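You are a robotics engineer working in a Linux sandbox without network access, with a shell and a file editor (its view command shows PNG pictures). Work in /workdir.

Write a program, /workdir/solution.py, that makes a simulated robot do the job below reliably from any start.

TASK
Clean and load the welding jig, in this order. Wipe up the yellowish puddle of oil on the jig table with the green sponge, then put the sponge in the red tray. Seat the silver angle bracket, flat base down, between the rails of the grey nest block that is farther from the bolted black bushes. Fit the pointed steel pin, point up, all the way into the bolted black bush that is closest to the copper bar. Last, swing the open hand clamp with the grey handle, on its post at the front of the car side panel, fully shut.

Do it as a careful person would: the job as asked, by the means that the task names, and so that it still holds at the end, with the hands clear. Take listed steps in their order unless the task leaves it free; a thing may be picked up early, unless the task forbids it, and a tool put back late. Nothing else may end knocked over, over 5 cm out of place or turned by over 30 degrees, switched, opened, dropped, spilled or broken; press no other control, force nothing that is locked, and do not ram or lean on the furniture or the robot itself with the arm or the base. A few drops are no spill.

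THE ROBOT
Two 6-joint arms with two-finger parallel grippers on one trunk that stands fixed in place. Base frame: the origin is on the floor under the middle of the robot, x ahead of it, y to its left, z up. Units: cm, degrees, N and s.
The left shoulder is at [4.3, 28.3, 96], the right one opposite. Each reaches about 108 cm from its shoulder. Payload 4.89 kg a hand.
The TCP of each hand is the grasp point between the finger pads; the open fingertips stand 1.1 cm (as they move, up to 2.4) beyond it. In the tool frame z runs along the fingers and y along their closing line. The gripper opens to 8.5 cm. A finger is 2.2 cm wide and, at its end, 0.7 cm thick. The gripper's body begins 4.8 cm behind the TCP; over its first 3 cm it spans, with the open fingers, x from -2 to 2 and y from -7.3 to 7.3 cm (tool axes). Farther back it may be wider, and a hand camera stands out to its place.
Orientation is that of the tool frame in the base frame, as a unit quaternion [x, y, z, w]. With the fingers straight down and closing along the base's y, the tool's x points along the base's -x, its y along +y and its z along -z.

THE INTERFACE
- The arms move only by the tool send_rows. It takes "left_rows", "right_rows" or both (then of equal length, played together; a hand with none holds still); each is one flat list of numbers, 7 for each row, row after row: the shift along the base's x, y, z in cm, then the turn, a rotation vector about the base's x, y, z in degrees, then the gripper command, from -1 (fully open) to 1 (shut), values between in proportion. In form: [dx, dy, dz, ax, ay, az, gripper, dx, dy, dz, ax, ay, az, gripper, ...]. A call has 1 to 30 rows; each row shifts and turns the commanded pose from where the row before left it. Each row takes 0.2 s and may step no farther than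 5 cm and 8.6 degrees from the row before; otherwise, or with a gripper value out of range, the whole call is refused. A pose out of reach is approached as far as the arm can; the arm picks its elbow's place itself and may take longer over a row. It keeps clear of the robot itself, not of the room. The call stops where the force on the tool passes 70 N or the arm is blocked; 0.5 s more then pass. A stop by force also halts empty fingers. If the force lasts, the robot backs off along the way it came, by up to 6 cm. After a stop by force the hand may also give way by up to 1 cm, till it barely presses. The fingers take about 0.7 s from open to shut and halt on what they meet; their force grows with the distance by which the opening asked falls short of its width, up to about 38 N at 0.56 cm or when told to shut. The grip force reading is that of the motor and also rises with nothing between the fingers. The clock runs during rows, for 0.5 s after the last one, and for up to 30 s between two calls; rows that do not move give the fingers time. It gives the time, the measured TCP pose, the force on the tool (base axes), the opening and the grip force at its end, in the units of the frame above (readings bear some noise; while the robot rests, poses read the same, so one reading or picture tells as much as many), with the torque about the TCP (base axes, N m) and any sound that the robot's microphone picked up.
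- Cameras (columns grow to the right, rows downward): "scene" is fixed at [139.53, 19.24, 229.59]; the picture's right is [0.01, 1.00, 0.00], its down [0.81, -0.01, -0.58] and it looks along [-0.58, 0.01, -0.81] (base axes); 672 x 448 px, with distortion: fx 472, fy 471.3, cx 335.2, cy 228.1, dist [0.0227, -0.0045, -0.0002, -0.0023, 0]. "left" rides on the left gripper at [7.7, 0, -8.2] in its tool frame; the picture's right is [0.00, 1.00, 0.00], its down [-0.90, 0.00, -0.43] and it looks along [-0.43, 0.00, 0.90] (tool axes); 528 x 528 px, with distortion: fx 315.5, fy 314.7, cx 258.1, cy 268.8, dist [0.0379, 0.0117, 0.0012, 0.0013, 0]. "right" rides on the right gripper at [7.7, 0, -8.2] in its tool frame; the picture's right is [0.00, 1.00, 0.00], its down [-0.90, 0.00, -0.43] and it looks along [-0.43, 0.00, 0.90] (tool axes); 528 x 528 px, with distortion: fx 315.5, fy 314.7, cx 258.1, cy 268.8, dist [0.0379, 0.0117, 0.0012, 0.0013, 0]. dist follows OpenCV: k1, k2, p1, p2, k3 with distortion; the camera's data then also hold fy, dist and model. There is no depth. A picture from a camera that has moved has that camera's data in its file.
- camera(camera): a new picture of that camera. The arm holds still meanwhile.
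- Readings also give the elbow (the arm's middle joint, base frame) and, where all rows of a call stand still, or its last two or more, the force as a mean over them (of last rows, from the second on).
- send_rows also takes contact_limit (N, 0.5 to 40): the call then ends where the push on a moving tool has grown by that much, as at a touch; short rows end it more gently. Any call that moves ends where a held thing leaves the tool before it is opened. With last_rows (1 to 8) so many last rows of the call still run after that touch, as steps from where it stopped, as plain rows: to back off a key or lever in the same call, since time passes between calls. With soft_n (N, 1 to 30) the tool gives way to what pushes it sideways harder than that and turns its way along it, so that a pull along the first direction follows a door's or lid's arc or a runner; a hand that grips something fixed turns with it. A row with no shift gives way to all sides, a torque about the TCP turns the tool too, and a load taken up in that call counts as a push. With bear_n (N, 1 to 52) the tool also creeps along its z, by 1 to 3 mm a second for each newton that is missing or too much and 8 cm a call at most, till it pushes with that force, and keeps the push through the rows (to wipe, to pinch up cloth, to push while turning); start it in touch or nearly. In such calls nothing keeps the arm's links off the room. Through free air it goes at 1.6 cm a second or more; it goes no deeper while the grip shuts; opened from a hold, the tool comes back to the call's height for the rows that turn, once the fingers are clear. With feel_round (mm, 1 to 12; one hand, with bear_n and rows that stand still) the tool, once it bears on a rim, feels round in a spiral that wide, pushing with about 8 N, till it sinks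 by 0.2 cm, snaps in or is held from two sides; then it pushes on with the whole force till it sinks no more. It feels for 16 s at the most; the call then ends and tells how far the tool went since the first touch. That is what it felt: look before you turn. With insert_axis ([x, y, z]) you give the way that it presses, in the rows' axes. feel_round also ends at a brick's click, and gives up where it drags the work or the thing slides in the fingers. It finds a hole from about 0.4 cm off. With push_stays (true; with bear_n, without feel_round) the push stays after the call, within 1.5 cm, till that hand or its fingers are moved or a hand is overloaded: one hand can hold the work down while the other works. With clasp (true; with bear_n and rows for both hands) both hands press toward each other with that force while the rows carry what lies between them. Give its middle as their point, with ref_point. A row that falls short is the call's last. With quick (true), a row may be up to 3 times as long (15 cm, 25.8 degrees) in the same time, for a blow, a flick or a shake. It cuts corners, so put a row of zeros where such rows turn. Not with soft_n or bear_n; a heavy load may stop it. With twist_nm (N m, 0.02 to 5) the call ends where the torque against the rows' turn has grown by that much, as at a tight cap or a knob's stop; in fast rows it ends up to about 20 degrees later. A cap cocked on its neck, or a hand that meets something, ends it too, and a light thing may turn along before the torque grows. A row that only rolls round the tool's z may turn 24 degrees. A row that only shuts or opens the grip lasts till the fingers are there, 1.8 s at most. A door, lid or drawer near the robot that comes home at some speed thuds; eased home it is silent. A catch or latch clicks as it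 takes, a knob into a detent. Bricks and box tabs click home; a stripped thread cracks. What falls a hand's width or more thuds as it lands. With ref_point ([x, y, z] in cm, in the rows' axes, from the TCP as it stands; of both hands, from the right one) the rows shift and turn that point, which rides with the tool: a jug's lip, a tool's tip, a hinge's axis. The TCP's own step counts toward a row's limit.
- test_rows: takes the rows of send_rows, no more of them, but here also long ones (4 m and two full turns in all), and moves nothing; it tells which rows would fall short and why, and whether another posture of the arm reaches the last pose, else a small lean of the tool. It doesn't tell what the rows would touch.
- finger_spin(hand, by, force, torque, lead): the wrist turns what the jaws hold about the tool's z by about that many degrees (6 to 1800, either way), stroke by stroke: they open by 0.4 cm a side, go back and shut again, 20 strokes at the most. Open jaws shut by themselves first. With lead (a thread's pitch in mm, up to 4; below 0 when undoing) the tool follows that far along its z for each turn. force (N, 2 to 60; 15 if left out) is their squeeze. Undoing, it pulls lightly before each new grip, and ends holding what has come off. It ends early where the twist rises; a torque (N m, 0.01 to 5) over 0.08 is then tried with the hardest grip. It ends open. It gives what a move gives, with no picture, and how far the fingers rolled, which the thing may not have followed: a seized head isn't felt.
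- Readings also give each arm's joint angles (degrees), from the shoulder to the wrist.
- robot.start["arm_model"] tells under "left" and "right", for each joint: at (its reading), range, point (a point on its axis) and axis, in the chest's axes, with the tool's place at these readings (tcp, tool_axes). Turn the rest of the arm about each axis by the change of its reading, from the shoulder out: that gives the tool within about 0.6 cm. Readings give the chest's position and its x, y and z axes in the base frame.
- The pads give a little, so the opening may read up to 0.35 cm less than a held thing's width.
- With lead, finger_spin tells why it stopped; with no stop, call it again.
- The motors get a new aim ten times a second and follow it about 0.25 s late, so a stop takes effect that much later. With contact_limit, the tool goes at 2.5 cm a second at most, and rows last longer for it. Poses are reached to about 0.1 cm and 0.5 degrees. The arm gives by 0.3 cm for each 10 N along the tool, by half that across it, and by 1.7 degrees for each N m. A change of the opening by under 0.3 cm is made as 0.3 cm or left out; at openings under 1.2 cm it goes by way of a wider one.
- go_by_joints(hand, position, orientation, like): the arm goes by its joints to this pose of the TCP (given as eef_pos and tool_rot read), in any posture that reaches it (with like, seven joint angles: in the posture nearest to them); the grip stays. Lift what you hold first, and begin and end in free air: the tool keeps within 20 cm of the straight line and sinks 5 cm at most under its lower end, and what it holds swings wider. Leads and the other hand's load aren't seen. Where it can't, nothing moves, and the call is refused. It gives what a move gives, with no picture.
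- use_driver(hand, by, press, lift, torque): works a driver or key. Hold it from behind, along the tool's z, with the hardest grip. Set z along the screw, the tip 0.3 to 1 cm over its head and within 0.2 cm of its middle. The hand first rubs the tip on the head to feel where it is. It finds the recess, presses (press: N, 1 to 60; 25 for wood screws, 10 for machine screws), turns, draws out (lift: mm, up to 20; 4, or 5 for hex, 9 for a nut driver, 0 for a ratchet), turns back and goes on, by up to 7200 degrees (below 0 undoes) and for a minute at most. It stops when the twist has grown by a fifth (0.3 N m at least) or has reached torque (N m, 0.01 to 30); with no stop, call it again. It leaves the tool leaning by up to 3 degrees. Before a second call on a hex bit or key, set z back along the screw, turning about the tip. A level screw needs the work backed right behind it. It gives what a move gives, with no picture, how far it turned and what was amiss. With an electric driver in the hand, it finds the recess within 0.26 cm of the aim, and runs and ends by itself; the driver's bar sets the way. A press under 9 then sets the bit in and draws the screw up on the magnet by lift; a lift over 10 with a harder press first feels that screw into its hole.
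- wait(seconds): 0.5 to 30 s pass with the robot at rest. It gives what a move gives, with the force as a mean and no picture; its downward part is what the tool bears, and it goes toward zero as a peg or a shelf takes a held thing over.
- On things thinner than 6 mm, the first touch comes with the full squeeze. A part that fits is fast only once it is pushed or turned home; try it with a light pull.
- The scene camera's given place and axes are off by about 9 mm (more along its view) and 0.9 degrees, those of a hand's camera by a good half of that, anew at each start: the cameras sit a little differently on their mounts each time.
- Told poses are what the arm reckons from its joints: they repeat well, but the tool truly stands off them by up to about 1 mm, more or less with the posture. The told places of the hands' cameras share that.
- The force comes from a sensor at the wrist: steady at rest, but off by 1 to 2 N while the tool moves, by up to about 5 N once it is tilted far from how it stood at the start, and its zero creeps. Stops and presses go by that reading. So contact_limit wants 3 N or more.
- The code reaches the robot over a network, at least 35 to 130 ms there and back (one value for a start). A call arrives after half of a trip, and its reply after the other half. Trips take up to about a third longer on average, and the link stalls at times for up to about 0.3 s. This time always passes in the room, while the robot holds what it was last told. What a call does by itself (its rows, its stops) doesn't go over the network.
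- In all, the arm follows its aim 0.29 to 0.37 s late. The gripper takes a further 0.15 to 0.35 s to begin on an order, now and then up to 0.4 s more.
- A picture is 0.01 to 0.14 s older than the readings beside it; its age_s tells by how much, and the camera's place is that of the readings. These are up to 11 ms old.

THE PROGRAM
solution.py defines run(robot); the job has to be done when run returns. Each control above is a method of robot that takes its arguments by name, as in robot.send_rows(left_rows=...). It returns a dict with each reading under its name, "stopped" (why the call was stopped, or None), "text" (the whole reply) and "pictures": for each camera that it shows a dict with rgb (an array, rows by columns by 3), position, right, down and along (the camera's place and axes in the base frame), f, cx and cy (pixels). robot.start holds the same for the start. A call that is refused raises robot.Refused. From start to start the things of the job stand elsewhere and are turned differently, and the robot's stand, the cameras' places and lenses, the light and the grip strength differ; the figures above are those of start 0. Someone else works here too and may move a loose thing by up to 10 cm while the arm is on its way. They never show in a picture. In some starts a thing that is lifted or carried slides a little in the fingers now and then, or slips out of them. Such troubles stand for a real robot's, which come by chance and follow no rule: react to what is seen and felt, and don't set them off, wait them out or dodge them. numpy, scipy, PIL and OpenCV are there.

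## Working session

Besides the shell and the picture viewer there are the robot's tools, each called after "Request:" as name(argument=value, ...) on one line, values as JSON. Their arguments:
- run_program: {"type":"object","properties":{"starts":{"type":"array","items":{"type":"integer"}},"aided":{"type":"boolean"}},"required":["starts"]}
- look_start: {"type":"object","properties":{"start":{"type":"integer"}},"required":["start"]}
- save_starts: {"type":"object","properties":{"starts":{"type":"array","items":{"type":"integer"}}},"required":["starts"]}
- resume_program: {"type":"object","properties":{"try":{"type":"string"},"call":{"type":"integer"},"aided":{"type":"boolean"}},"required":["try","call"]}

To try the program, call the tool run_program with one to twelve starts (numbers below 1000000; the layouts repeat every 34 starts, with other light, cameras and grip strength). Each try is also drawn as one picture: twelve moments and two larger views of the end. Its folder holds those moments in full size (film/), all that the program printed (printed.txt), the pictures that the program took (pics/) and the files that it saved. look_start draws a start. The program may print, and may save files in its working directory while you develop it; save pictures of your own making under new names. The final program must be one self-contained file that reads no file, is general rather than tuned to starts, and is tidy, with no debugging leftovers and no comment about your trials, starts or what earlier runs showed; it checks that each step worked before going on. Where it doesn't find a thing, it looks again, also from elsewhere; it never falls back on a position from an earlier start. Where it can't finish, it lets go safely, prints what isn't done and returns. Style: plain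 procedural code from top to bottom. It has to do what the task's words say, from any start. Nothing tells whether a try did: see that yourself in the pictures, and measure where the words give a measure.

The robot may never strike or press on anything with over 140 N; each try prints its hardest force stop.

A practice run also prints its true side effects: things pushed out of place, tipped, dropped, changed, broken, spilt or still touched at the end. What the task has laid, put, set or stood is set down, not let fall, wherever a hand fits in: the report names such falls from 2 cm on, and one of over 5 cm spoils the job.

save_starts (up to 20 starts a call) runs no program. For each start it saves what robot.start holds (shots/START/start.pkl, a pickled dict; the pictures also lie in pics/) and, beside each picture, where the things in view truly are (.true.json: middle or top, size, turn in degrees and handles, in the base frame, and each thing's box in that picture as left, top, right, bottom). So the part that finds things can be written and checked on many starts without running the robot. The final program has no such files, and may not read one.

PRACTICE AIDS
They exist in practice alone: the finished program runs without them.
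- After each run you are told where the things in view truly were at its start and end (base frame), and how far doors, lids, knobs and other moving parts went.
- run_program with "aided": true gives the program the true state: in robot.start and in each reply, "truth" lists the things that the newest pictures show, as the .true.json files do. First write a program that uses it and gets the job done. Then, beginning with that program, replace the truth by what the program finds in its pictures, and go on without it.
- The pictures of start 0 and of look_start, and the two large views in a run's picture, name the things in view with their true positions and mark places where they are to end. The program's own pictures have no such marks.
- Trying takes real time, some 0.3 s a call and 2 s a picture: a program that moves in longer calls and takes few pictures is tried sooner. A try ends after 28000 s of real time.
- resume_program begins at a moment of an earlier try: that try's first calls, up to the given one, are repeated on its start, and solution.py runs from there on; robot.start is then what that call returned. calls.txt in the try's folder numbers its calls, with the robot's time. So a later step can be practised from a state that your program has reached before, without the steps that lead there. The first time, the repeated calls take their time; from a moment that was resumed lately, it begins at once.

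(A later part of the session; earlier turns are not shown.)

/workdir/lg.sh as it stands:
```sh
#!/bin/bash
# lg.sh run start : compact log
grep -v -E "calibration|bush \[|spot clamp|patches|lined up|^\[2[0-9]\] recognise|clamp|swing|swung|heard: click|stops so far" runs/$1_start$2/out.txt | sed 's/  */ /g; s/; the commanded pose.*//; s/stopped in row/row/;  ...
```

```bash
cd /workdir && ls && ./lg.sh 038 3462; tail -5 v/mem.log; grep -c leant runs/038*/out.txt
```

```text
__pycache__
chk.py
dev
dv.py
dvv.py
e1.py
e2.py
e3.py
e4.py
e5.py
e6.py
e7.py
e8.py
e9.py
ed.py
final.py
lg.sh
ls1.py
m1.npy
mk.sh
mkexp.py
mkres.py
mont.py
ms.py
off.py
pics
replay.py
runs
shots
sm.sh
solution.py
src
src_v1
src_v2
src_v3
src_v4
src_v5
src_v6
start0
t1.py
t10.py
t11.py
t12.py
t13.py
t14.py
t15.py
t16.py
t17.py
t18.py
t19.py
t2.py
t20.py
t21.py
t22.py
t23.py
t24.py
t25.py
t26.py
t27.py
t28.py
t29.py
t3.py
t30.py
t31.py
t32.py
t33.py
t34.py
t35.py
t36.py
t37.py
t4.py
t40.py
t41.py
t42.py
t43.py
t44.py
t45.py
t46.py
t47.py
t48.py
t49.py
t5.py
t50.py
t51.py
t52.py
t53.py
t54.py
t55.py
t56.py
t57.py
t58.py
t59.py
t6.py
t60.py
t61.py
t62.py
t63.py
t64.py
t65.py
t7.py
t8.py
t9.py
v
vw.py
[27] locate sponge [ 33.96 -57.12 70.96] 0.8
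[31] still sponge [-0.02 -0.03 0. ] 0.79
[34] still sponge [ 0.09 -0.08 0. ] 0.47
[48] oil [] 0.86
[51] recognise tray poses_by_colour 1461 0.83 [ 43.9 -12.04 72.46] 0
[54] locate sponge [ 43.08 -31.16 71.01] 0.85
[55] way sponge True lean 0.7 0.0 yaw -14.8 -90.06 6.6 21.64
[58] still sponge [-0.01 0.01 0. ] 0.84
[62] still sponge [0.01 0.05 0. ] 0.48
[66] tray before [ 0.08 -0.02 0. ] 0.55
[73] recognise tray poses_by_colour 1474 0.79 [ 43.99 -12.09 72.46] 0
[73] sponge in tray [4.91 3.34 3. ]
[76] locate bracket [ 48.9 -57.1 70.96] 0.65
[77] way bracket True lean 15.0 15.0 yaw -0.22 -0.09 8.0 24.43
[80] still bracket [ 0.05 -0.01 0. ] 0.66
[84] still bracket [ 0.11 -0.06 0. ] 0.49
[86] gripped [0. 0.07 0. ]
[89] in hand bracket 0.36 0.42 [ 0.31 0. -0.49] [ 0. -0.08 0. ]
[89] nest 0.52 [-0.02 -0.01 0. ] [0. 0. 0.01]
[98] down bracket 1.24
[100] in hand bracket 0.4 0.47 [ 0.29 0. -0.43] [-0. -0.05 0. ]
[100] nest 0.5 [-0.03 -0. 0. ] [ 0. 0. -0.01]
[104] down bracket 1.16
[106] in hand bracket 0.39 0.46 [ 0.32 0. -0.47] [-0. 0.37 0. ]
[106] nest 0.47 [0.02 0.01 0. ] [0. 0. 0.2]
[113] down bracket 1.18
[115] in hand bracket 0.4 0.44 [ 0.34 0. -0.53] [0. 0.27 0. ]
[115] nest 0.53 [-0.04 0.01 0. ] [0. 0. 0.25]
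[124] down bracket 1.17
[126] in hand bracket 0.37 0.47 [ 0.3 0. -0.44] [-0. -0.13 -0. ]
[126] nest 0.48 [-0.04 0.01 0. ] [0. 0. 0.06]
[135] down bracket 0.73
[137] in hand bracket 0.35 0.46 [ 0.35 0. -0.48] [ 0. 0.42 -0. ]
[137] nest 0.51 [0.04 0.02 0. ] [0. 0. 0.2]
[142] down bracket 1.17
[144] in hand bracket 0.4 0.44 [ 0.33 -0. -0.54] [0. 0.34 0. ]
[144] nest 0.5 [-0.06 -0.02 0. ] [0. 0. 0.01]
[153] down bracket 1.15
[155] in hand bracket 0.41 0.46 [ 0.34 0. -0.52] [-0. 0.49 -0. ]
[155] nest 0.52 [-0.05 0.01 0. ] [0. 0. 0.11]
[165] down bracket 1.17
[167] in hand bracket 0.34 0.49 [ 0.25 0. -0.41] [ 0. -0.63 0. ]
[167] nest 0.47 [-0.04 -0. 0. ] [0. 0. 0.08]
[174] down bracket 0.77
[176] in hand bracket 0.39 0.44 [ 0.35 -0. -0.53] [0. 0.46 0. ]
[176] nest 0.47 [-0.04 -0. 0. ] [0. 0. 0.11]
[182] down bracket 1.16
[185] TEXT: right hand out of reach, approached as far as the arm can: row 16 (row 16: the arm would meet the robot's body; short by 1.3 cm 
[185] Traceback (most recent call last):
 File "solution.py", line 1929, in twice
 return step(*arguments)
 File "solution.py", line 1697, in seat_bracket
 lower_bracket(hand, nest)
 ~~~~~~~~~~~~~^^^^^^^^^^^^
 File "solution.py", line 1673, in lower_bracket
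 carry(hand, (state["free places"][0], seat[1]))
 ~~~~~^^^^^^^^^^^^^^^^^^^^^^^^^^^^^^^^^^^^^^^^^^
 File "solution.py", line 1286, in carry
 travel(hand, *[pose for pose in path[1:] if np.linalg.norm(flat(pose[0] - path[-1][0])) >= short])
 ~~~~~~^^^^^^^^^^^^^^^^^^^^^^^^^^^^^^^^^^^^^^^^^^^^^^^^^^^^^^^^^^^^^^^^^^^^^^^^^^^^^^^^^^^^^^^^^^^^
 File "solution.py", line 743, in travel
 raise Trouble(f"the {hand} hand did not arrive: {stopped}")
<run_path>.Trouble: the right hand did not arrive: out of reach

[194] locate bracket [ 36.39 -54.83 71. ] 0.6
[195] way bracket True lean 0.44 0.0 yaw -90.3 -90.09 0.25 16.46
[198] still bracket [-0.18 -0.04 0. ] 0.78
[201] still bracket [-0. -0.02 0. ] 0.69
[203] gripped [-0.08 0.01 0. ]
[205] STOP: row 8 (right hand): the held thing left the tool
[210] locate bracket [ 45.04 -48.6 70.96] 0.17
[213] recognise bracket poses_standing 439 0.66 [ 43.39 -48.95 72.76] 0
[214] way bracket True lean 15.0 15.0 yaw -179.57 -0.09 8.0 20.29
[217] still bracket [-0.08 0.03 0. ] 0.67
[221] still bracket [-0.06 -0.01 0. ] 0.66
[223] gripped [ 0.07 -0.03 0. ]
[226] in hand bracket 0.3 0.27 [0.01 0. 0.06] [0. 0.15 0. ]
[226] nest 0.59 [0.02 0.02 0. ] [ 0. 0. -0.05]
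[229] down bracket 1.31
[231] in hand bracket 0.3 0.28 [ 1.42 -0. 1.97] [-0. 14.36 0. ]
[231] nest 0.59 [0.06 0.02 0. ] [ 0. 0. -0.03]
[237] down bracket 0.8
[239] in hand bracket 0.21 0.29 [-0.06 0. 0.05] [-0. -0.15 -0. ]
[239] nest 0.56 [0. 0.04 0. ] [ 0. 0. -0.01]
[246] down bracket 1.19
[248] in hand bracket 0.26 0.28 [-0.02 0. 0.13] [-0. -0.28 -0. ]
[248] nest 0.6 [-0.03 0. 0. ] [0. 0. 0.07]
[256] down bracket 1.18
[258] in hand bracket 0.19 0.3 [-0.08 -0. 0.02] [ 0. -0.32 0. ]
[258] nest 0.57 [-0.04 0.04 0. ] [0. 0. 0.14]
[261] down bracket 0.82
[263] in hand bracket 0.31 0.31 [ 1.49 -0. 2.2 ] [-0. 13.53 0. ]
[263] nest 0.63 [-0.05 -0. 0. ] [0. 0. 0.16]
[266] down bracket 1.19
[268] in hand bracket 0.24 0.29 [-0.05 -0. 0.05] [-0. -0.27 -0. ]
[268] nest 0.58 [0.03 0.01 0. ] [0. 0. 0.01]
[272] down bracket 1.19
[274] in hand bracket 0.09 0.29 [-0.12 -0. 0.05] [-0. -0.28 -0. ]
[274] nest 0.54 [-0.04 0. 0. ] [0. 0. 0.22]
[284] down bracket 1.31
[286] in hand bracket 0.17 0.31 [-0.08 -0. 0.05] [ 0. -0.32 -0. ]
[286] nest 0.57 [-0.02 0.02 0. ] [0. 0. 0.14]
[289] down bracket 0.85
[291] in hand bracket 0.07 0.27 [-0.12 0. 0.03] [ 0. -0.03 -0. ]
[291] nest 0.6 [-0.04 0.01 0. ] [0. 0. 0.02]
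[295] down bracket 1.18
[298] TEXT: right hand out of reach, approached as far as the arm can: row 14 (row 14: the arm would meet the robot's body; short by 2.0 cm 
[298] Traceback (most recent call last):
 File "solution.py", line 1929, in twice
 return step(*arguments)
 File "solution.py", line 1697, in seat_bracket
 lower_bracket(hand, nest)
 ~~~~~~~~~~~~~^^^^^^^^^^^^
 File "solution.py", line 1673, in lower_bracket
 carry(hand, (state["free places"][0], seat[1]))
 ~~~~~^^^^^^^^^^^^^^^^^^^^^^^^^^^^^^^^^^^^^^^^^^
 File "solution.py", line 1286, in carry
 travel(hand, *[pose for pose in path[1:] if np.linalg.norm(flat(pose[0] - path[-1][0])) >= short])
 ~~~~~~^^^^^^^^^^^^^^^^^^^^^^^^^^^^^^^^^^^^^^^^^^^^^^^^^^^^^^^^^^^^^^^^^^^^^^^^^^^^^^^^^^^^^^^^^^^^
 File "solution.py", line 743, in travel
 raise Trouble(f"the {hand} hand did not arrive: {stopped}")
<run_path>.Trouble: the right hand did not arrive: out of reach

During handling of the above exception, another exception occurred:

Traceback (most recent call last):
 File "solution.py", line 1950, in run
 twice(step, hand, *arguments)
 ~~~~~^^^^^^^^^^^^^^^^^^^^^^^^
 File "solution.py", line 1934, in twice
 return step(*arguments)
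 File "solution.py", line 1697, in seat_bracket
 lower_bracket(hand, nest)
 ~~~~~~~~~~~~~^^^^^^^^^^^^
 File "solution.py", line 1673, in lower_bracket
 carry(hand, (state["free places"][0], seat[1]))
 ~~~~~^^^^^^^^^^^^^^^^^^^^^^^^^^^^^^^^^^^^^^^^^^
 File "solution.py", line 1286, in carry
 travel(hand, *[pose for pose in path[1:] if np.linalg.norm(flat(pose[0] - path[-1][0])) >= short])
 ~~~~~~^^^^^^^^^^^^^^^^^^^^^^^^^^^^^^^^^^^^^^^^^^^^^^^^^^^^^^^^^^^^^^^^^^^^^^^^^^^^^^^^^^^^^^^^^^^^
 File "solution.py", line 743, in travel
 raise Trouble(f"the {hand} hand did not arrive: {stopped}")
<run_path>.Trouble: the right hand did not arrive: out of reach

06:49:21 361 3622 oom_kill 2
06:49:31 352 3632 oom_kill 2
06:49:41 357 3626 oom_kill 2
06:49:51 356 3627 oom_kill 2
06:50:01 349 3635 oom_kill 2
runs/038_start3415/out.txt:0
runs/038_start3424/out.txt:0
runs/038_start3427/out.txt:0
runs/038_start3432/out.txt:0
runs/038_start3433/out.txt:0
runs/038_start3436/out.txt:0
runs/038_start3441/out.txt:0
runs/038_start3455/out.txt:0
runs/038_start3460/out.txt:0
runs/038_start3462/out.txt:0
runs/038_start3463/out.txt:0
runs/038_start3466/out.txt:0
```

```bash
cd /workdir && wc -l src/*.py && cat mk.sh lg.sh sm.sh ed.py final.py
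```

```text
  107 src/00_head.py
   55 src/10_models.py
   80 src/11_things.py
  165 src/20_vision.py
   74 src/21_colour.py
   53 src/22_scan.py
  259 src/30_arm.py
  160 src/40_survey.py
  198 src/50_find.py
  207 src/60_handle.py
  135 src/65_grips.py
  155 src/70_wipe.py
  115 src/75_parts.py
  132 src/80_clamp.py
   61 src/90_run.py
 1956 total
#!/bin/bash
cd /workdir; if [ "$1" = final ]; then cat src/*.py > solution.py; else cat src/*.py dev/rec.py $1 > solution.py; fi; python3 -m py_compile solution.py
#!/bin/bash
# lg.sh run start : compact log
grep -v -E "calibration|bush \[|spot clamp|patches|lined up|^\[2[0-9]\] recognise|clamp|swing|swung|heard: click|stops so far" runs/$1_start$2/out.txt | sed 's/  */ /g; s/; the commanded pose.*//; s/stopped in row/row/; s/array//g' | cut -c1-140
#!/bin/bash
# sm.sh run : one-line summaries
for d in runs/$1_start*; do f=$d/out.txt; [ -f $f ] || continue; echo "${d#runs/} calls $(tail -1 $f | cut -d']' -f1 | tr -d '[') brk $(grep -c 'down bracket' $f) pin $(grep -c 'down pin' $f) felt $(grep -c '] felt' $f) strokes $(grep -c '] oil' $f) takes $(grep -c '] way' $f) moved $(grep -c 'TRUTH moved' $f) left $(grep -c 'STOP.*left the tool' $f) stops $(grep -c 'STOP' $f) | $(head -c 200 $d/printed.txt | tr '\n' ' ')"; done
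def sub(p,a,b):
    p='src/'+p if '/' not in p else p
    import glob; p=glob.glob(p+'*')[0]; s=open(p).read(); assert s.count(a)==1,(p,a,s.count(a)); open(p,'w').write(s.replace(a,b))
def part(p,a,b=None):
    import glob; s=open(glob.glob('src/'+p+'*')[0]).read(); i=s.index(a); return s[i:s.index(b,i) if b else None]
# build the deliverable: concatenated sources without the trace calls; report unused names
import glob,re,ast,sys,collections
s=''.join(open(f).read() for f in sorted(glob.glob('src/*.py')))
s=s.replace('def trace(*words):\n    pass\n\n\n','')
s='\n'.join(l for l in s.split('\n') if not re.match(r'\s*trace\(',l))
assert 'trace' not in s
tree=ast.parse(s); open(sys.argv[1] if len(sys.argv)>1 else 'solution.py','w').write(s)
loads=collections.Counter(n.id for n in ast.walk(tree) if isinstance(n,ast.Name) and isinstance(n.ctx,ast.Load))
import builtins
top=set(dir(builtins))
for n in tree.body:
    names=[n.name] if isinstance(n,(ast.FunctionDef,ast.ClassDef)) else [a.asname or a.name for a in n.names] if isinstance(n,(ast.Import,ast.ImportFrom)) else [m.id for m in ast.walk(n) if isinstance(m,ast.Name) and isinstance(m.ctx,ast.Store)]
    top|=set(names)
    for x in names:
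        if not loads[x] and x!='run': print('unused global',x)
for f in tree.body:
    if isinstance(f,ast.FunctionDef):
        st={m.id for m in ast.walk(f) if isinstance(m,ast.Name) and isinstance(m.ctx,ast.Store)}|{m.arg for m in ast.walk(f) if isinstance(m,ast.arg)}|{m.name for m in ast.walk(f) if isinstance(m,(ast.FunctionDef,ast.ExceptHandler)) and m is not f and m.name}
        ld={m.id for m in ast.walk(f) if isinstance(m,ast.Name) and isinstance(m.ctx,ast.Load)}
        if st-ld-{'_'}: print('unused in',f.name,st-ld-{'_'})
        if ld-st-top: print('UNDEFINED in',f.name,ld-st-top)
print('lines',s.count('\n'),'long',[(i+1,len(l)) for i,l in enumerate(s.split('\n')) if len(l)>120])
```

```bash
cd /workdir && pkill -f oom_kill; cat src/75_parts.py src/60_handle.py; ls runs/038_start3462 runs/038_start3462/pics | head -80
```

```text
# ---------------------------------------------------------------- step 2: the bracket

def seats_in(nest):
    return [compose(nest, (np.zeros(3), turn(yaw * Z))) for yaw in (0, 180)]


def nearest_seat(nest, bracket):
    return max(seats_in(nest), key=lambda seat: seat[1][:, 0] @ bracket[1][:, 0])


def lower_bracket(hand, nest):
    """Line the held bracket up with the pocket and lower it between the rails; failing that, onto the table."""
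    for nudge, twist in zip(nudges(hand, 0.1, 0.2), itertools.cycle((0, 0, 0.7, -0.7))):
        view = look(hand)
        watch_grasp(hand, view)
        seen, score = fit(NEST, nest, [view], ON_TABLE, (4, 3, 2, 2), [(BRACKET, held_pose(hand))])
        trace("nest", round(score, 2), (seen[0] - nest[0]) @ nest[1], turn_vector(seen[1] @ nest[1].T))
        seat = nearest_seat(seen if score > 0.3 else nest, held_pose(hand))
        lower_into(hand, (seat[0] + nudge, turn(twist * Z) @ seat[1]), RAIL_HEIGHT)
        if held_pose(hand)[0][2] < nest[0][2] + 0.4:
            return
        lift_to(hand, nest[0][2] + RAIL_HEIGHT + 1)
    carry(hand, (state["free places"][0], seat[1]))
    lower_to_rest(hand)


def bracket_seated(hand, nest):
    """Whether the bracket lies level on the floor of the pocket; on a rail it would tilt by 14 degrees."""
    guess = state["things"]["bracket"]
    if np.linalg.norm(flat(guess[0] - nest[0])) > 10:
        return False
    views = [look_at(hand, nest[0], 22, state["back"] + twist, lean) for twist, lean in ((-50, 0), (10, 10))]
    pose, score = best_of([fit(BRACKET, start, views, ANY_WAY, others=[(NEST, nest)])
                           for start in [guess] + seats_in(nest)])
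    offset = (pose[0] - nest[0]) @ nest[1]
    trace("seated", round(score, 2), offset, angle_between(pose[1][:, 2], Z))
    if score < PLAIN_FIT["bracket"]:
        return False
    state["things"]["bracket"] = pose
    return np.abs(offset).max() < 0.3 and angle_between(pose[1][:, 2], Z) < 5


def seat_bracket(hand, nest):
    for _ in range(ATTEMPTS):
        try:
            carry(hand, take_part(hand, "bracket", seats_in(nest)))
            lower_bracket(hand, nest)
            let_go(hand)
        except Mishap:
            start_anew(hand)
        if bracket_seated(hand, nest):
            return
    raise Trouble("the bracket is not seated")


# ---------------------------------------------------------------- step 3: the pin

def upright_over(place, pin):
    return place, swing(pin[1][:, 2], Z) @ pin[1]


def lower_pin(hand, bush):
    """Line the held pin up with the bore and push it home; failing that, stand it on the table."""
    for nudge in nudges(hand, 0.5):
        watch_grasp(hand, look(hand))
        lower_into(hand, upright_over(bush[0] + nudge, held_pose(hand)), BUSH_HEIGHT)
        if held_pose(hand)[0][2] > bush[0][2] + 0.3:
            send(hand, [state["aims"][hand]] * 2, bear_n=10, feel_round=6, insert_axis=[0, 0, -1])
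            trace("felt", held_pose(hand)[0] - bush[0])
        if held_pose(hand)[0][2] < bush[0][2] + 1.8:
            return
        lift_to(hand, bush[0][2] + BUSH_HEIGHT + 1)
    carry(hand, upright_over(state["free places"][0], held_pose(hand)))
    lower_to_rest(hand)


def pin_fitted(hand, bush):
    """Whether the pin stands in the bush with its collar down on the rim."""
    guess = state["things"]["pin"]
    if np.linalg.norm(flat(guess[0] - bush[0])) > 10:
        return False
    views = [look_at(hand, bush[0] + 4 * Z, 20, state["back"] + twist, lean) for twist, lean in ((-70, 30), (0, 30))]
    pose, score = best_of([fit(PIN, start, views, ANY_WAY, others=[(BUSH, bush)])
                           for start in (guess, upright_over(bush[0], guess))])
    trace("fitted", round(score, 2), pose[0] - bush[0], angle_between(pose[1][:, 2], Z))
    if score < PLAIN_FIT["pin"]:
        return False
    state["things"]["pin"] = pose
    return abs(pose[0][2] - bush[0][2]) < 0.25 and np.linalg.norm(pose[0] - bush[0]) < 0.5


def bring_pin(hand, bush):
    """Take the pin, see exactly where the bush is while the pin does not yet hide it, and lower the pin into it."""
    goal = take_part(hand, "pin", [(bush[0], turn(yaw * Z)) for yaw in range(0, 360, 30)])
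    carry(hand, goal, short=4.5)
    view = look(hand)
    watch_grasp(hand, view)
    seen, score = fit(BUSH, bush, [view], SLIDING, (8, 5, 3, 2, 2), [(PIN, held_pose(hand))])
    trace("bush", round(score, 2), seen[0] - bush[0])
    carry(hand, upright_over(bush[0], goal))
    lower_pin(hand, seen if score > 0.4 else bush)
    let_go(hand)


def fit_pin(hand, bush):
    for _ in range(ATTEMPTS):
        try:
            bring_pin(hand, bush)
        except Mishap:
            start_anew(hand)
        if pin_fitted(hand, bush):
            return
    raise Trouble("the pin is not in the bush")


# ---------------------------------------------------------------- picking up and carrying

def hand_points(width):
    """Points on the outside of the fingers, the gripper's body and the camera, in the tool's frame."""
    tip, outer = fingertip_reach(width), width / 2 + 0.75
    half = np.vstack([box((-1.1, 0, 1.1), (width / 2, outer), tip - np.arange(0, 4, 0.8)),
                      box((-1.5, 1.5), (width / 2 + 0.3, outer + 0.8), tip - np.arange(2.4, 4.5, 0.8)),
                      box((-2, 2), (width / 2, outer + 0.7, outer + 2.2), (tip - 4.8,)),
                      box((-3, 0, 3), (0, 3.5, 7.3), (-6.5,)),
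                      box((-2, 2), (2.5,), (-2, 1.5)) + CAMERA_ON_TOOL])
    return np.vstack([half, half * (1, -1, 1)])


def thickness(name, grip):
    """How much of a thing is between the pads; a grip is the tool's pose in the thing's own frame."""
    closing = np.abs(grip[1][:, 1])
    return {"sponge": 6.6, "bracket": 8.0 if closing[0] > 0.7 else 0.25, "pin": 8.1 if closing[2] > 0.7 else 1.8}[name]


def roomy_opening(name, grip):
    return min(thickness(name, grip) + (1.2 if name == "pin" else 1.9), FULL_OPENING)


def way_out(tool):
    """The direction nearest to straight up in which the open fingers slide off a thing."""
    closing = tool[1][:, 1]
    return unit(Z - closing[2] * closing)


def room_for_hand(name, tool, width, margin=0.28):
    """Whether the open hand can come down round a thing to this pose, and go up from it."""
    points = np.vstack([placed(hand_points(width), tool) + lift * way_out(tool) for lift in (0, 1.5, 3)])
    return gap_to(neighbours(name), points).min() > margin and points[:, 2].min() > state["table"] + 0.12


def carrying_path(name, grasp, start, goal, other_way):
    """Tool poses that bring a held thing from just over start to just over goal, clear of all below."""
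    tools = [compose(pose, invert(grasp)) for pose in (start, goal)]
    tools = tools[:1] + between(*tools, 2.0, other_way)
    load = np.vstack([placed(MODELS[name]["points"][::7], grasp), hand_points(thickness(name, invert(grasp)))])
    points = np.vstack([placed(load, tool) for tool in tools])
    floor = np.full(len(points), state["table"] + TRAY_HEIGHT * (name == "sponge"))
    for model, pose in neighbours(name):
        heights = placed(model["corners"], pose)[:, 2]
        near = gap_to([(model, pose)], np.c_[points[:, :2], np.full(len(points), heights.min() + 0.2)]) < 2.5
        floor[near] = np.maximum(floor[near], heights.max())
    lifts = (floor + 1.2 - points[:, 2]).reshape(len(tools), -1).max(axis=1)
    heights = np.array([tool[0][2] for tool in tools]) + np.maximum(lifts, 0)
    steps_apart = np.abs(np.subtract.outer(*[np.arange(len(tools))] * 2))
    heights = (heights - 0.8 * np.maximum(steps_apart - 1, 0)).max(axis=1)
    return [(at_height(tool[0], height), tool[1]) for tool, height in zip(tools, heights)]


def ways_to_take(name, pose, grips):
    """For each grip that leaves room for the hand: the tool's poses over the thing and on it."""
    takes = []
    for grip in grips:
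        tool = compose(pose, grip)
        blocked = any(np.linalg.norm(tool[0] - place) < 1 and np.linalg.norm(turn_vector(tool[1] @ axes.T)) < 8
                      for place, axes in state["blocked"])
        if not blocked and room_for_hand(name, tool, roomy_opening(name, grip)):
            takes.append([shifted(tool, 5 * way_out(tool)), tool])
    return takes


def ways_to_bring(hand, name, pose, grips, goals):
    """The tool's poses for each way of taking a thing and bringing it to one of the goals."""
    takes = [take for take in ways_to_take(name, pose, grips) if plan(hand, take, 8.0)[1] > 0]
    goals = sorted(goals, key=lambda goal: np.linalg.norm(turn_vector(goal[1] @ pose[1].T)))
    for other_way, take, goal in itertools.product((False, True), takes, goals):
        grip = compose(invert(pose), take[1])
        end = compose(goal, grip)
        if angle_between(end[1][:, 2], -Z) < 62 and room_for_hand(name, end, roomy_opening(name, grip), 0.12):
            yield take + carrying_path(name, invert(grip), pose, goal, other_way) + [end]


def lower_to_touch(hand, goal, force, step=0.3):
    """Go down to goal unless something is touched first; returns whether it was."""
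    return move(hand, goal, step, contact_limit=force) is not None


def check_hold(hand):
    """The fingers have to stand at the width of the thing and press on it."""
    least, most, force = {"sponge": (1.5, 6.5, 2.5), "bracket": (0.08, 8.3, 8), "pin": (0.6, 8.3, 8)}[state["held"]]
    if not (least < opening(hand) < most and state["readings"][hand + "_grasp_force"] > force):
        raise Mishap(f"the {state['held']} is not in the fingers")


def line_up(hand, wanted, within=0.03):
    """Bring the grasp to a pose, and correct the small error with which the arm settles there."""
    move(hand, compose(wanted, invert(state["grasp"])), 2.0)
    for count in range(12):
        (place, axes), aim = held_pose(hand), state["aims"][hand]
        miss, twist = flat(wanted[0] - place), turn_vector(wanted[1] @ axes.T)[2]
        if max(np.linalg.norm(miss), abs(twist) / 10) < within + 0.004 * count:
            break
        move(hand, (aim[0] + 0.7 * miss, turn(0.7 * twist * Z) @ aim[1]))
    trace("lined up", count, miss, twist)


def pick_up(hand, name, stops):
    """Bring the open fingers round a thing, watching that it stays where it was seen, and shut them."""
    hover, grip = stops[0], compose(invert(state["things"][name]), stops[1])
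    freedom = SLIDING if name == "pin" and state["things"][name][1][2, 2] > 0.99 else ON_TABLE
    state["grasp"], approach = invert(grip), 3.5 * way_out(hover)
    travel(hand, (at_height(hover[0], max(hover[0][2], state["table"] + CRUISING_HEIGHT - 2)), hover[1]))
    set_opening(hand, roomy_opening(name, grip))
    pose = confirm(hand, name, freedom)
    line_up(hand, shifted(pose, approach), 0.12)
    touched = lower_to_touch(hand, shifted(state["aims"][hand], -approach), 5, 0.5)
    if touched and held_pose(hand)[0][2] > pose[0][2] + 0.3:
        state["blocked"].append(stops[1])
        raise Mishap(f"the fingers met something on their way to the {name}")
    pose = confirm(hand, name, freedom)
    if np.linalg.norm(flat(pose[0] - held_pose(hand)[0])) > 0.2:
        move(hand, shifted(state["aims"][hand], flat(pose[0] - held_pose(hand)[0])))
    set_opening(hand, 4.2 if name == "sponge" else 0)
    if name != "sponge":
        pose = search(CLOSE_MODELS[name], [pose], [look(hand)], grid(0.1, 0.5, 0.5, 0), 0.1, freedom)[0][0]
        trace("gripped", pose[0] - state["things"][name][0])
        state["grasp"] = compose(invert(tool_pose(hand)), pose)
    state["held"] = name
    check_hold(hand)
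    state["blocked"] = []


def carry(hand, goal, short=0.0):
    """Lift the held thing and bring it over goal, or to this distance short of it."""
    start = compose(state["aims"][hand], state["grasp"])
    paths = [carrying_path(state["held"], state["grasp"], start, goal, other_way) for other_way in (False, True)]
    path = max(paths, key=lambda path: min(plan(hand, path)[1], 5))
    travel(hand, path[0], step=2.0)
    travel(hand, *[pose for pose in path[1:] if np.linalg.norm(flat(pose[0] - path[-1][0])) >= short])
    check_hold(hand)


def gap_below(hand):
    """The height of the held thing's lowest corner above the table."""
    return placed(MODELS[state["held"]]["corners"], held_pose(hand))[:, 2].min() - state["table"]


def let_go(hand):
    """Open the fingers, and take the hand straight up and clear."""
    name = state["held"]
    if name:
        gap = gap_below(hand)
        state["things"][name], state["held"] = shifted(held_pose(hand), -gap * (gap < 1) * Z), None
        set_opening(hand, roomy_opening(name, invert(state["grasp"])))
    move(hand, shifted(state["aims"][hand], 3 * way_out(state["aims"][hand])))
    rise(hand, state["table"] + CRUISING_HEIGHT)


def lower_to_rest(hand):
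    """Lower the held thing till it rests on something."""
    lower_to_touch(hand, shifted(state["aims"][hand], -(gap_below(hand) + 0.3) * Z), 3.5)


def set_down(hand):
    lower_to_rest(hand)
    let_go(hand)


def start_anew(hand):
    """After a mishap: take the hand clear, and expect a lost thing on the table, a little way back."""
    lost = state["held"]
    came_from = state["things"].get(lost)
    let_go(hand)
    if lost:
        model, last = MODELS[lost], state["things"][lost]
        way_back = flat(came_from[0] - last[0])
        place = middle_of(model, last) + way_back * 3 / max(np.linalg.norm(way_back), 3)
        state["things"][lost] = resting(model, swing(last[1][:, 2], Z) @ last[1], place, state["table"])


def watch_grasp(hand, view):
    """See whether the held part has slid between the pads, and note how it is held now."""
    check_hold(hand)
    tool, model, before = tool_pose(hand), CLOSE_MODELS[state["held"]], held_pose(hand)
    between_pads = [np.r_[tool[1][:, 0], 0, 0, 0], np.r_[tool[1][:, 2], 0, 0, 0], np.r_[0, 0, 0, tool[1][:, 1]]]
    unmoved = fit(model, before, [view], np.zeros((1, 6)), (2,))[1]
    guesses = [compose(compose(tool, (Z, turn(angle * Y))), shifted(state["grasp"], -Z)) for angle in range(-36, 37, 4)]
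    found = search(model, guesses, [view], grid(0.15, 1.8, 0, 1.8) @ tool[1].T, 0.15, between_pads, 4)
    found += [fit(model, before, [view], between_pads, reaches) for reaches in ((2, 2, 2), (6, 4, 3, 2, 2))]
    pose, score = best_of(found)
    trace("in hand", state["held"], unmoved, score, (pose[0] - before[0]) @ tool[1], turn_vector(pose[1] @ before[1].T) @ tool[1])
    if score > max(unmoved + 0.15, 0.3):
        state["grasp"] = compose(invert(tool), pose)


def nudges(hand, *sizes):
    """Sideways offsets to try in turn; a picture tells least about the distance along its line of sight."""
    across = heading(tool_pose(hand)[1][:, 1])
    return [np.zeros(3)] * 2 + [size * direction(across + angle) for size in sizes for angle in (90, -90, 0, 180)]


def lower_into(hand, seat, depth):
    """Line the held part up over an opening of this depth, and lower it till it touches."""
    line_up(hand, shifted(seat, (depth + 0.5) * Z))
    lower_to_touch(hand, shifted(state["aims"][hand], -(depth + 0.9) * Z), 3.5, 0.15)
    trace("down", state["held"], held_pose(hand)[0][2] - seat[0][2])


def lift_to(hand, height):
    """Raise the held part till its underside is at this height."""
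    move(hand, shifted(state["aims"][hand], (height - held_pose(hand)[0][2]) * Z), 1.0)
runs/038_start3462:
calls.txt
film
film.png
log.pkl
out.txt
pics
printed.txt
solution.py
state.pkl

runs/038_start3462/pics:
000_left.json
000_left.png
000_right.json
000_right.png
000_scene.json
000_scene.png
003_right.json
003_right.png
007_right.json
007_right.png
010_right.json
010_right.png
014_right.json
014_right.png
017_right.json
017_right.png
021_right.json
021_right.png
024_right.json
024_right.png
028_right.json
028_right.png
032_right.json
032_right.png
037_right.json
037_right.png
040_right.json
040_right.png
058_right.json
058_right.png
062_right.json
062_right.png
065_right.json
065_right.png
069_right.json
069_right.png
074_right.json
074_right.png
079_right.json
079_right.png
088_right.json
088_right.png
091_right.json
091_right.png
096_right.json
096_right.png
100_right.json
100_right.png
103_right.json
103_right.png
106_right.json
106_right.png
119_right.json
119_right.png
126_right.json
126_right.png
136_right.json
136_right.png
148_right.json
148_right.png
160_right.json
160_right.png
168_right.json
168_right.png
180_right.json
180_right.png
193_right.json
193_right.png
```

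```bash
cd /workdir && cat src/00_head.py src/10_models.py src/11_things.py; sed -n 1,60p runs/038_start3462/out.txt | cut -c1-200
```

```text
"""Clean and load the welding jig: wipe the oil, seat the bracket, fit the pin, shut the clamp.

Lengths are in cm, angles in degrees, places in the robot's base frame. A pose is a pair
(position, rotation matrix). Things are found by fitting the edges of simple solid models
to the camera pictures.
"""
import contextlib
import itertools

import cv2
import numpy as np
from scipy.optimize import least_squares
from scipy.spatial import ConvexHull
from scipy.spatial.transform import Rotation

X, Y, Z = np.eye(3)
FINGERS_DOWN = np.diag([-1.0, 1.0, -1.0])
CAMERA_ON_TOOL = np.array([7.7, 0.0, -8.2])
CAMERA_TILT = 25.5
HAND_BALLS = np.array([[0, 0, -24.2, 6], [0, 0, -12, 4.5], [*CAMERA_ON_TOOL, 2.5],
                       [0, 4, -5.5, 3.5], [0, -4, -5.5, 3.5], [0, 4, -0.5, 2.2], [0, -4, -0.5, 2.2]])
FULL_OPENING, DRAGGING_OPENING = 8.5, 1.2
CRUISING_HEIGHT, LEAST_WRIST_HEIGHT = 12.5, 10.5
ATTEMPTS = 10

state = {}


class Trouble(Exception):
    """A step cannot be finished."""


class Mishap(Trouble):
    """A thing has been moved or has slipped out of the fingers, so the attempt begins anew."""


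# ---------------------------------------------------------------- geometry

def unit(vector):
    return np.asarray(vector, float) / np.linalg.norm(vector)


def flat(vector):
    return np.array([vector[0], vector[1], 0.0])


def at_height(point, height):
    return np.array([point[0], point[1], height], float)


def turn(vector):
    """Rotation matrix of a rotation vector in degrees."""
    return cv2.Rodrigues(np.radians(np.asarray(vector, float)))[0]


def turn_vector(matrix):
    return Rotation.from_matrix(matrix).as_rotvec(degrees=True)


def heading(vector):
    return np.degrees(np.arctan2(vector[1], vector[0]))


def direction(angle):
    return turn(angle * Z)[:, 0]


def angle_between(a, b):
    return np.degrees(np.arccos(np.clip(unit(a) @ unit(b), -1, 1)))


def wrap(angle, period=360):
    return (angle + period / 2) % period - period / 2


def swing(a, b):
    """Smallest rotation that takes direction a to direction b."""
    axis = np.cross(a, b)
    return turn(axis / (np.linalg.norm(axis) + 1e-12) * angle_between(a, b))


def compose(a, b):
    return a[0] + a[1] @ b[0], a[1] @ b[1]


def invert(pose):
    return -pose[1].T @ pose[0], pose[1].T


def placed(points, pose):
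    return points @ pose[1].T + pose[0]


def shifted(pose, shift):
    return pose[0] + shift, pose[1]


def tool_turn(yaw, lean=0.0, lean_toward=None):
    """Tool pointing down with its camera looking along yaw, then leant toward a heading."""
    toward = direction(yaw if lean_toward is None else lean_toward)
    return turn(np.cross(toward, Z) * lean) @ turn(yaw * Z) @ FINGERS_DOWN


def fingertip_reach(opening):
    """How far the fingertips stand beyond the TCP at this opening."""
    return np.sqrt(32.66 - (opening / 2 - 0.55) ** 2) - 3.255


# ---------------------------------------------------------------- solid models

def box(xs, ys, zs):
    return np.array(list(itertools.product(xs, ys, zs)), float)


def lathe(profile, centre=(0, 0), sides=24, phase=0):
    """Solid of revolution about z from (radius, height) pairs."""
    angles = np.radians(phase + np.arange(sides) * 360 / sides)
    return np.array([[centre[0] + r * np.cos(a), centre[1] + r * np.sin(a), z]
                     for r, z in profile for a in angles])


def make_model(solids, spacing=0.3):
    """Sample the edges of convex solids, each with its tangent and the two faces that meet there."""
    samples, hulls = [], []
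    for corners in solids:
        hull = ConvexHull(corners)
        faces = hull.equations
        hulls.append(np.unique(faces.round(5), axis=0))
        for face, neighbours in enumerate(hull.neighbors):
            for k, other in enumerate(neighbours):
                if other < face or faces[face, :3] @ faces[other, :3] > 0.9999:
                    continue
                a, b = corners[np.delete(hull.simplices[face], k)]
                length = np.linalg.norm(b - a)
                count = max(1, round(length / spacing))
                samples += [[*(a + (b - a) * (i + 0.5) / count), *unit(b - a), *faces[face], *faces[other],
                             length / count] for i in range(count)]
    samples = np.array(samples)
    return dict(points=samples[:, :3], tangents=samples[:, 3:6], face_a=samples[:, 6:10],
                face_b=samples[:, 10:14], lengths=samples[:, 14], hulls=hulls, corners=np.vstack(solids),
                crease=np.sum(samples[:, 6:9] * samples[:, 10:13], axis=1) < 0.75)


def hidden(model, points, eye):
    """Which points lie behind the model as seen from eye (all in the model's frame)."""
    result = np.zeros(len(points), bool)
    for faces in model["hulls"]:
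        near = points @ faces[:, :3].T + faces[:, 3] + 0.01
        rate = faces[:, :3] @ eye + faces[:, 3] + 0.01 - near
        crossing = -near / np.where(np.abs(rate) < 1e-9, 1e-9, rate)
        enters = np.where(rate < 0, crossing, 0).max(axis=1)
        leaves = np.where(rate >= 0, crossing, 1).min(axis=1)
        result |= enters < leaves
    return result


def visible_edges(model, eye):
    front_a = model["face_a"][:, :3] @ eye + model["face_a"][:, 3] > 0
    front_b = model["face_b"][:, :3] @ eye + model["face_b"][:, 3] > 0
    index = np.flatnonzero((front_a != front_b) | (front_a & model["crease"]))
    return index[~hidden(model, model["points"][index], eye)]


def nest_model():
    """Origin at the blue dot on the floor of the pocket, x along the pocket."""
    solids = [box((-5.91, 5.91), (-5.03, 5.03), (-NEST_HEIGHT, 0)), lathe([(0.6, 0), (0.6, 0.05)])]
    for side in (-1, 1):
        solids.append(box((side * 4.13, side * 5.55), (-2.93, 2.93), (0, RAIL_HEIGHT)))
        solids.append(box((-2.84, 2.84), (side * 2.8, side * 4.14), (0, RAIL_HEIGHT)))
        solids += [lathe([(0.53, 0), (0.53, 0.48)], (side * 4.9, y), 12) for y in (-4.02, 4.02)]
    return make_model(solids)


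def bracket_model():
    """Origin in the middle of the underside, x along the wall, the wall at +y."""
    solids = [box((-4, 4), (-2.5, 2.5), (0, 0.3)), box((-4, 4), (2.33, 2.5), (0.3, 3.6))]
    for side in (-1, 1):
        solids.append(np.array([[side * x, y, z] for x in (3.83, 4.04)
                                for y, z in ((-1.06, 0.3), (2.33, 0.3), (2.33, 3.2))]))
        solids.append(lathe([(0.75, 0.3), (0.75, 0.82)], (side * 2, -0.24), 6, -15))
        solids.append(lathe([(0.38, 0.82), (0.38, 0.84)], (side * 2, -0.24), 6, -15))
    return make_model(solids, 0.2)


def without_long_edges(model):
    """The model less its edges along x, which are rounded on the bracket and too soft for close work."""
    keep = np.abs(model["tangents"][:, 0]) < 0.999
    return {key: value if key in ("hulls", "corners") else value[keep] for key, value in model.items()}


def pin_model():
    """Origin in the middle of the foot, z toward the point."""
    return make_model([lathe([(0.78, 0), (0.78, 3.1)]), lathe([(1.28, 3.1), (1.28, 3.6)]),
                       lathe([(0.9, 3.6), (0.9, 6.45), (0.3, 8.03)])], 0.2)


def bush_model():
    """Origin on the table, y through the two bolts."""
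    return make_model([lathe([(1.97, 0), (1.97, BUSH_HEIGHT)]),
                       lathe([(0.88, BUSH_HEIGHT), (0.88, BUSH_HEIGHT + 0.02)]),
                       box((-0.92, 0.92), (-3.42, 3.42), (0, 0.6))]
                      + [lathe([(0.45, 0.6), (0.45, 1.0)], (0, y), 12) for y in (-2.75, 2.75)])


def sponge_model():
    rounded = [(0.3 + 0.6 * np.sin(angle), 1.7 + side * (1.1 + 0.6 * np.cos(angle)))
               for angle in np.radians([0, 30, 60, 90]) for side in (-1, 1)]
    return make_model([np.vstack([lathe(rounded, (x, y), 12) for x in (-3.94, 3.94) for y in (-2.4, 2.4)])], 0.5)


def tray_model():
    solids = [box((-10, 10), (-5, 5), (0, TRAY_FLOOR))]
    for side in (-1, 1):
        solids.append(box((-10, 10), (side * 4.7, side * 5), (TRAY_FLOOR, TRAY_HEIGHT)))
        solids.append(box((side * 9.7, side * 10), (-4.7, 4.7), (TRAY_FLOOR, TRAY_HEIGHT)))
        solids.append(box((side * 10, side * 10.6), (-4, 4), (2.4, 2.8)))
    return make_model(solids, 0.7)


def clamp_model():
    """The swinging part: origin on the pivot, z along the hinge, x along the handle; shutting turns x toward y."""
    grip = lathe([(0.85, 9.1), (1.42, 9.9), (1.42, 18.05), (1.05, 18.9), (0.4, 19.25)], sides=16)[:, [2, 0, 1]]
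    stem = lathe([(0.8, 3), (0.8, 9.1)], sides=16)[:, [2, 0, 1]]
    lever = np.array([[x, y, z] for z in (-1.3, 1.3)
                      for x, y in ((2.5, -2.5), (2.5, 2.4), (11.65, -2.5), (19.45, -0.55), (19.45, 2.4))])
    pad = box((15.15, 18.95), (2.4, 4.85), (-1.5, 1.5))
    solids = [grip, stem, lever @ turn(68.8 * Z).T, pad @ turn(68.8 * Z).T]
    for side in (-1, 1):
        solids.append(lathe([(3.85, side * 1.65), (3.85, side * 2.95)]))
        solids.append(lathe([(1.6, side * 2.95), (1.6, side * 4.3)], sides=12))
    return make_model(solids, 0.6)


NEST_HEIGHT, RAIL_HEIGHT, BUSH_HEIGHT, TRAY_HEIGHT, TRAY_FLOOR = 3.0, 1.2, 3.0, 3.0, 0.3
HANDLE_OPEN, HANDLE_SHUT = 34.0, 109.0
NEST, BRACKET, PIN, BUSH = nest_model(), bracket_model(), pin_model(), bush_model()
SPONGE, TRAY, CLAMP = sponge_model(), tray_model(), clamp_model()
COPPER = make_model([box((-7.5, 7.5), (-2.5, 2.5), (0, 2.5))], 0.7)
BACK_OF_JIG = make_model([box((-150, 150), (14, 100), (20, 50))], 100)
CLAMP_POST = make_model([box((-5, 5), (-8, 14), (-47, 4))], 100)
MODELS = {"tray": TRAY, "sponge": SPONGE, "bracket": BRACKET, "pin": PIN}
CLOSE_MODELS = {"bracket": without_long_edges(BRACKET), "pin": PIN}
[21] calibration [ 0.1   0.22  0.3   0.15 -0.1   0.56] [ 59.96 -36.11  74.03  59.95 -76.15  73.99] 9 0.02
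[24] recognise tray poses_by_colour 999 0.73 [ 44.02 -12.75  72.46] 0
[24] recognise sponge poses_by_colour 153 0.82 [ 33.98 -57.05  72.66] 0
[24] recognise bracket poses_standing 217 0.59 [ 48.8  -57.06  72.76] 0
[24] recognise bracket poses_standing 218 0.59 [ 48.8  -57.06  72.76] 0
[24] recognise pin poses_standing 52 0.58 [ 46.95 -71.18  74.98] 0
[24] recognise pin poses_standing 52 0.58 [ 46.95 -71.18  74.98] 0
[24] spot clamp [ 70.02  -7.14 120.4 ] 0.62
[24] patches [([42.1, -37.0], 39), ([42.0, -37.0], 40)]
[27] locate sponge [ 33.96 -57.12  70.96] 0.8
[31] still sponge [-0.02 -0.03  0.  ] 0.79
[32] lined up 0 [0.04 0.07 0.  ] -0.16
[34] still sponge [ 0.09 -0.08  0.  ] 0.47
[48] oil [] 0.86
[51] recognise tray poses_by_colour 1461 0.83 [ 43.9  -12.04  72.46] 0
[54] locate sponge [ 43.08 -31.16  71.01] 0.85
[55] way sponge True lean 0.7 0.0 yaw -14.8 -90.06 6.6 21.64
[58] still sponge [-0.01  0.01  0.  ] 0.84
[60] lined up 1 [-0.01 -0.05  0.  ] 0.11
[62] still sponge [0.01 0.05 0.  ] 0.48
[66] tray before [ 0.08 -0.02  0.  ] 0.55
[73] recognise tray poses_by_colour 1474 0.79 [ 43.99 -12.09  72.46] 0
[73] sponge in tray [4.91 3.34 3.  ]
[76] locate bracket [ 48.9  -57.1   70.96] 0.65
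[77] way bracket True lean 15.0 15.0 yaw -0.22 -0.09 8.0 24.43
[80] still bracket [ 0.05 -0.01  0.  ] 0.66
[82] lined up 1 [0.06 0.01 0.  ] -0.22
[84] still bracket [ 0.11 -0.06  0.  ] 0.49
[86] gripped [0.   0.07 0.  ]
[89] in hand bracket 0.36 0.42 [ 0.31  0.   -0.49] [ 0.   -0.08  0.  ]
[89] nest 0.52 [-0.02 -0.01  0.  ] [0.   0.   0.01]
[97] lined up 7 [-0.01  0.04  0.  ] 0.1
[98] down bracket 1.24
[100] in hand bracket 0.4 0.47 [ 0.29  0.   -0.43] [-0.   -0.05  0.  ]
[100] nest 0.5 [-0.03 -0.    0.  ] [ 0.    0.   -0.01]
[103] lined up 2 [-0.01  0.    0.  ] 0.2
[104] down bracket 1.16
[106] in hand bracket 0.39 0.46 [ 0.32  0.   -0.47] [-0.    0.37  0.  ]
[106] nest 0.47 [0.02 0.01 0.  ] [0.  0.  0.2]
[112] lined up 5 [0.01 0.05 0.  ] -0.0
[113] down bracket 1.18
[115] in hand bracket 0.4 0.44 [ 0.34  0.   -0.53] [0.   0.27 0.  ]
[115] nest 0.53 [-0.04  0.01  0.  ] [0.   0.   0.25]
[123] lined up 7 [0.01 0.04 0.  ] 0.15
[124] down bracket 1.17
[126] in hand bracket 0.37 0.47 [ 0.3   0.   -0.44] [-0.   -0.13 -0.  ]
[126] nest 0.48 [-0.04  0.01  0.  ] [0.   0.   0.06]
[134] lined up 7 [0.04 0.03 0.  ] 0.08
[135] down bracket 0.73
[137] in hand bracket 0.35 0.46 [ 0.35  0.   -0.48] [ 0.    0.42 -0.  ]
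[137] nest 0.51 [0.04 0.02 0.  ] [0.  0.  0.2]
[141] lined up 3 [0.01 0.03 0.  ] 0.23
[142] down bracket 1.17
[144] in hand bracket 0.4 0.44 [ 0.33 -0.   -0.54] [0.   0.34 0.  ]
[144] nest 0.5 [-0.06 -0.02  0.  ] [0.   0.   0.01]
[152] lined up 7 [ 0.03 -0.01  0.  ] 0.26
[153] down bracket 1.15
[155] in hand bracket 0.41 0.46 [ 0.34  0.   -0.52] [-0.    0.49 -0.  ]
[155] nest 0.52 [-0.05  0.01  0.  ] [0.   0.   0.11]
[164] lined up 8 [ 0.04 -0.01  0.  ] 0.0
```

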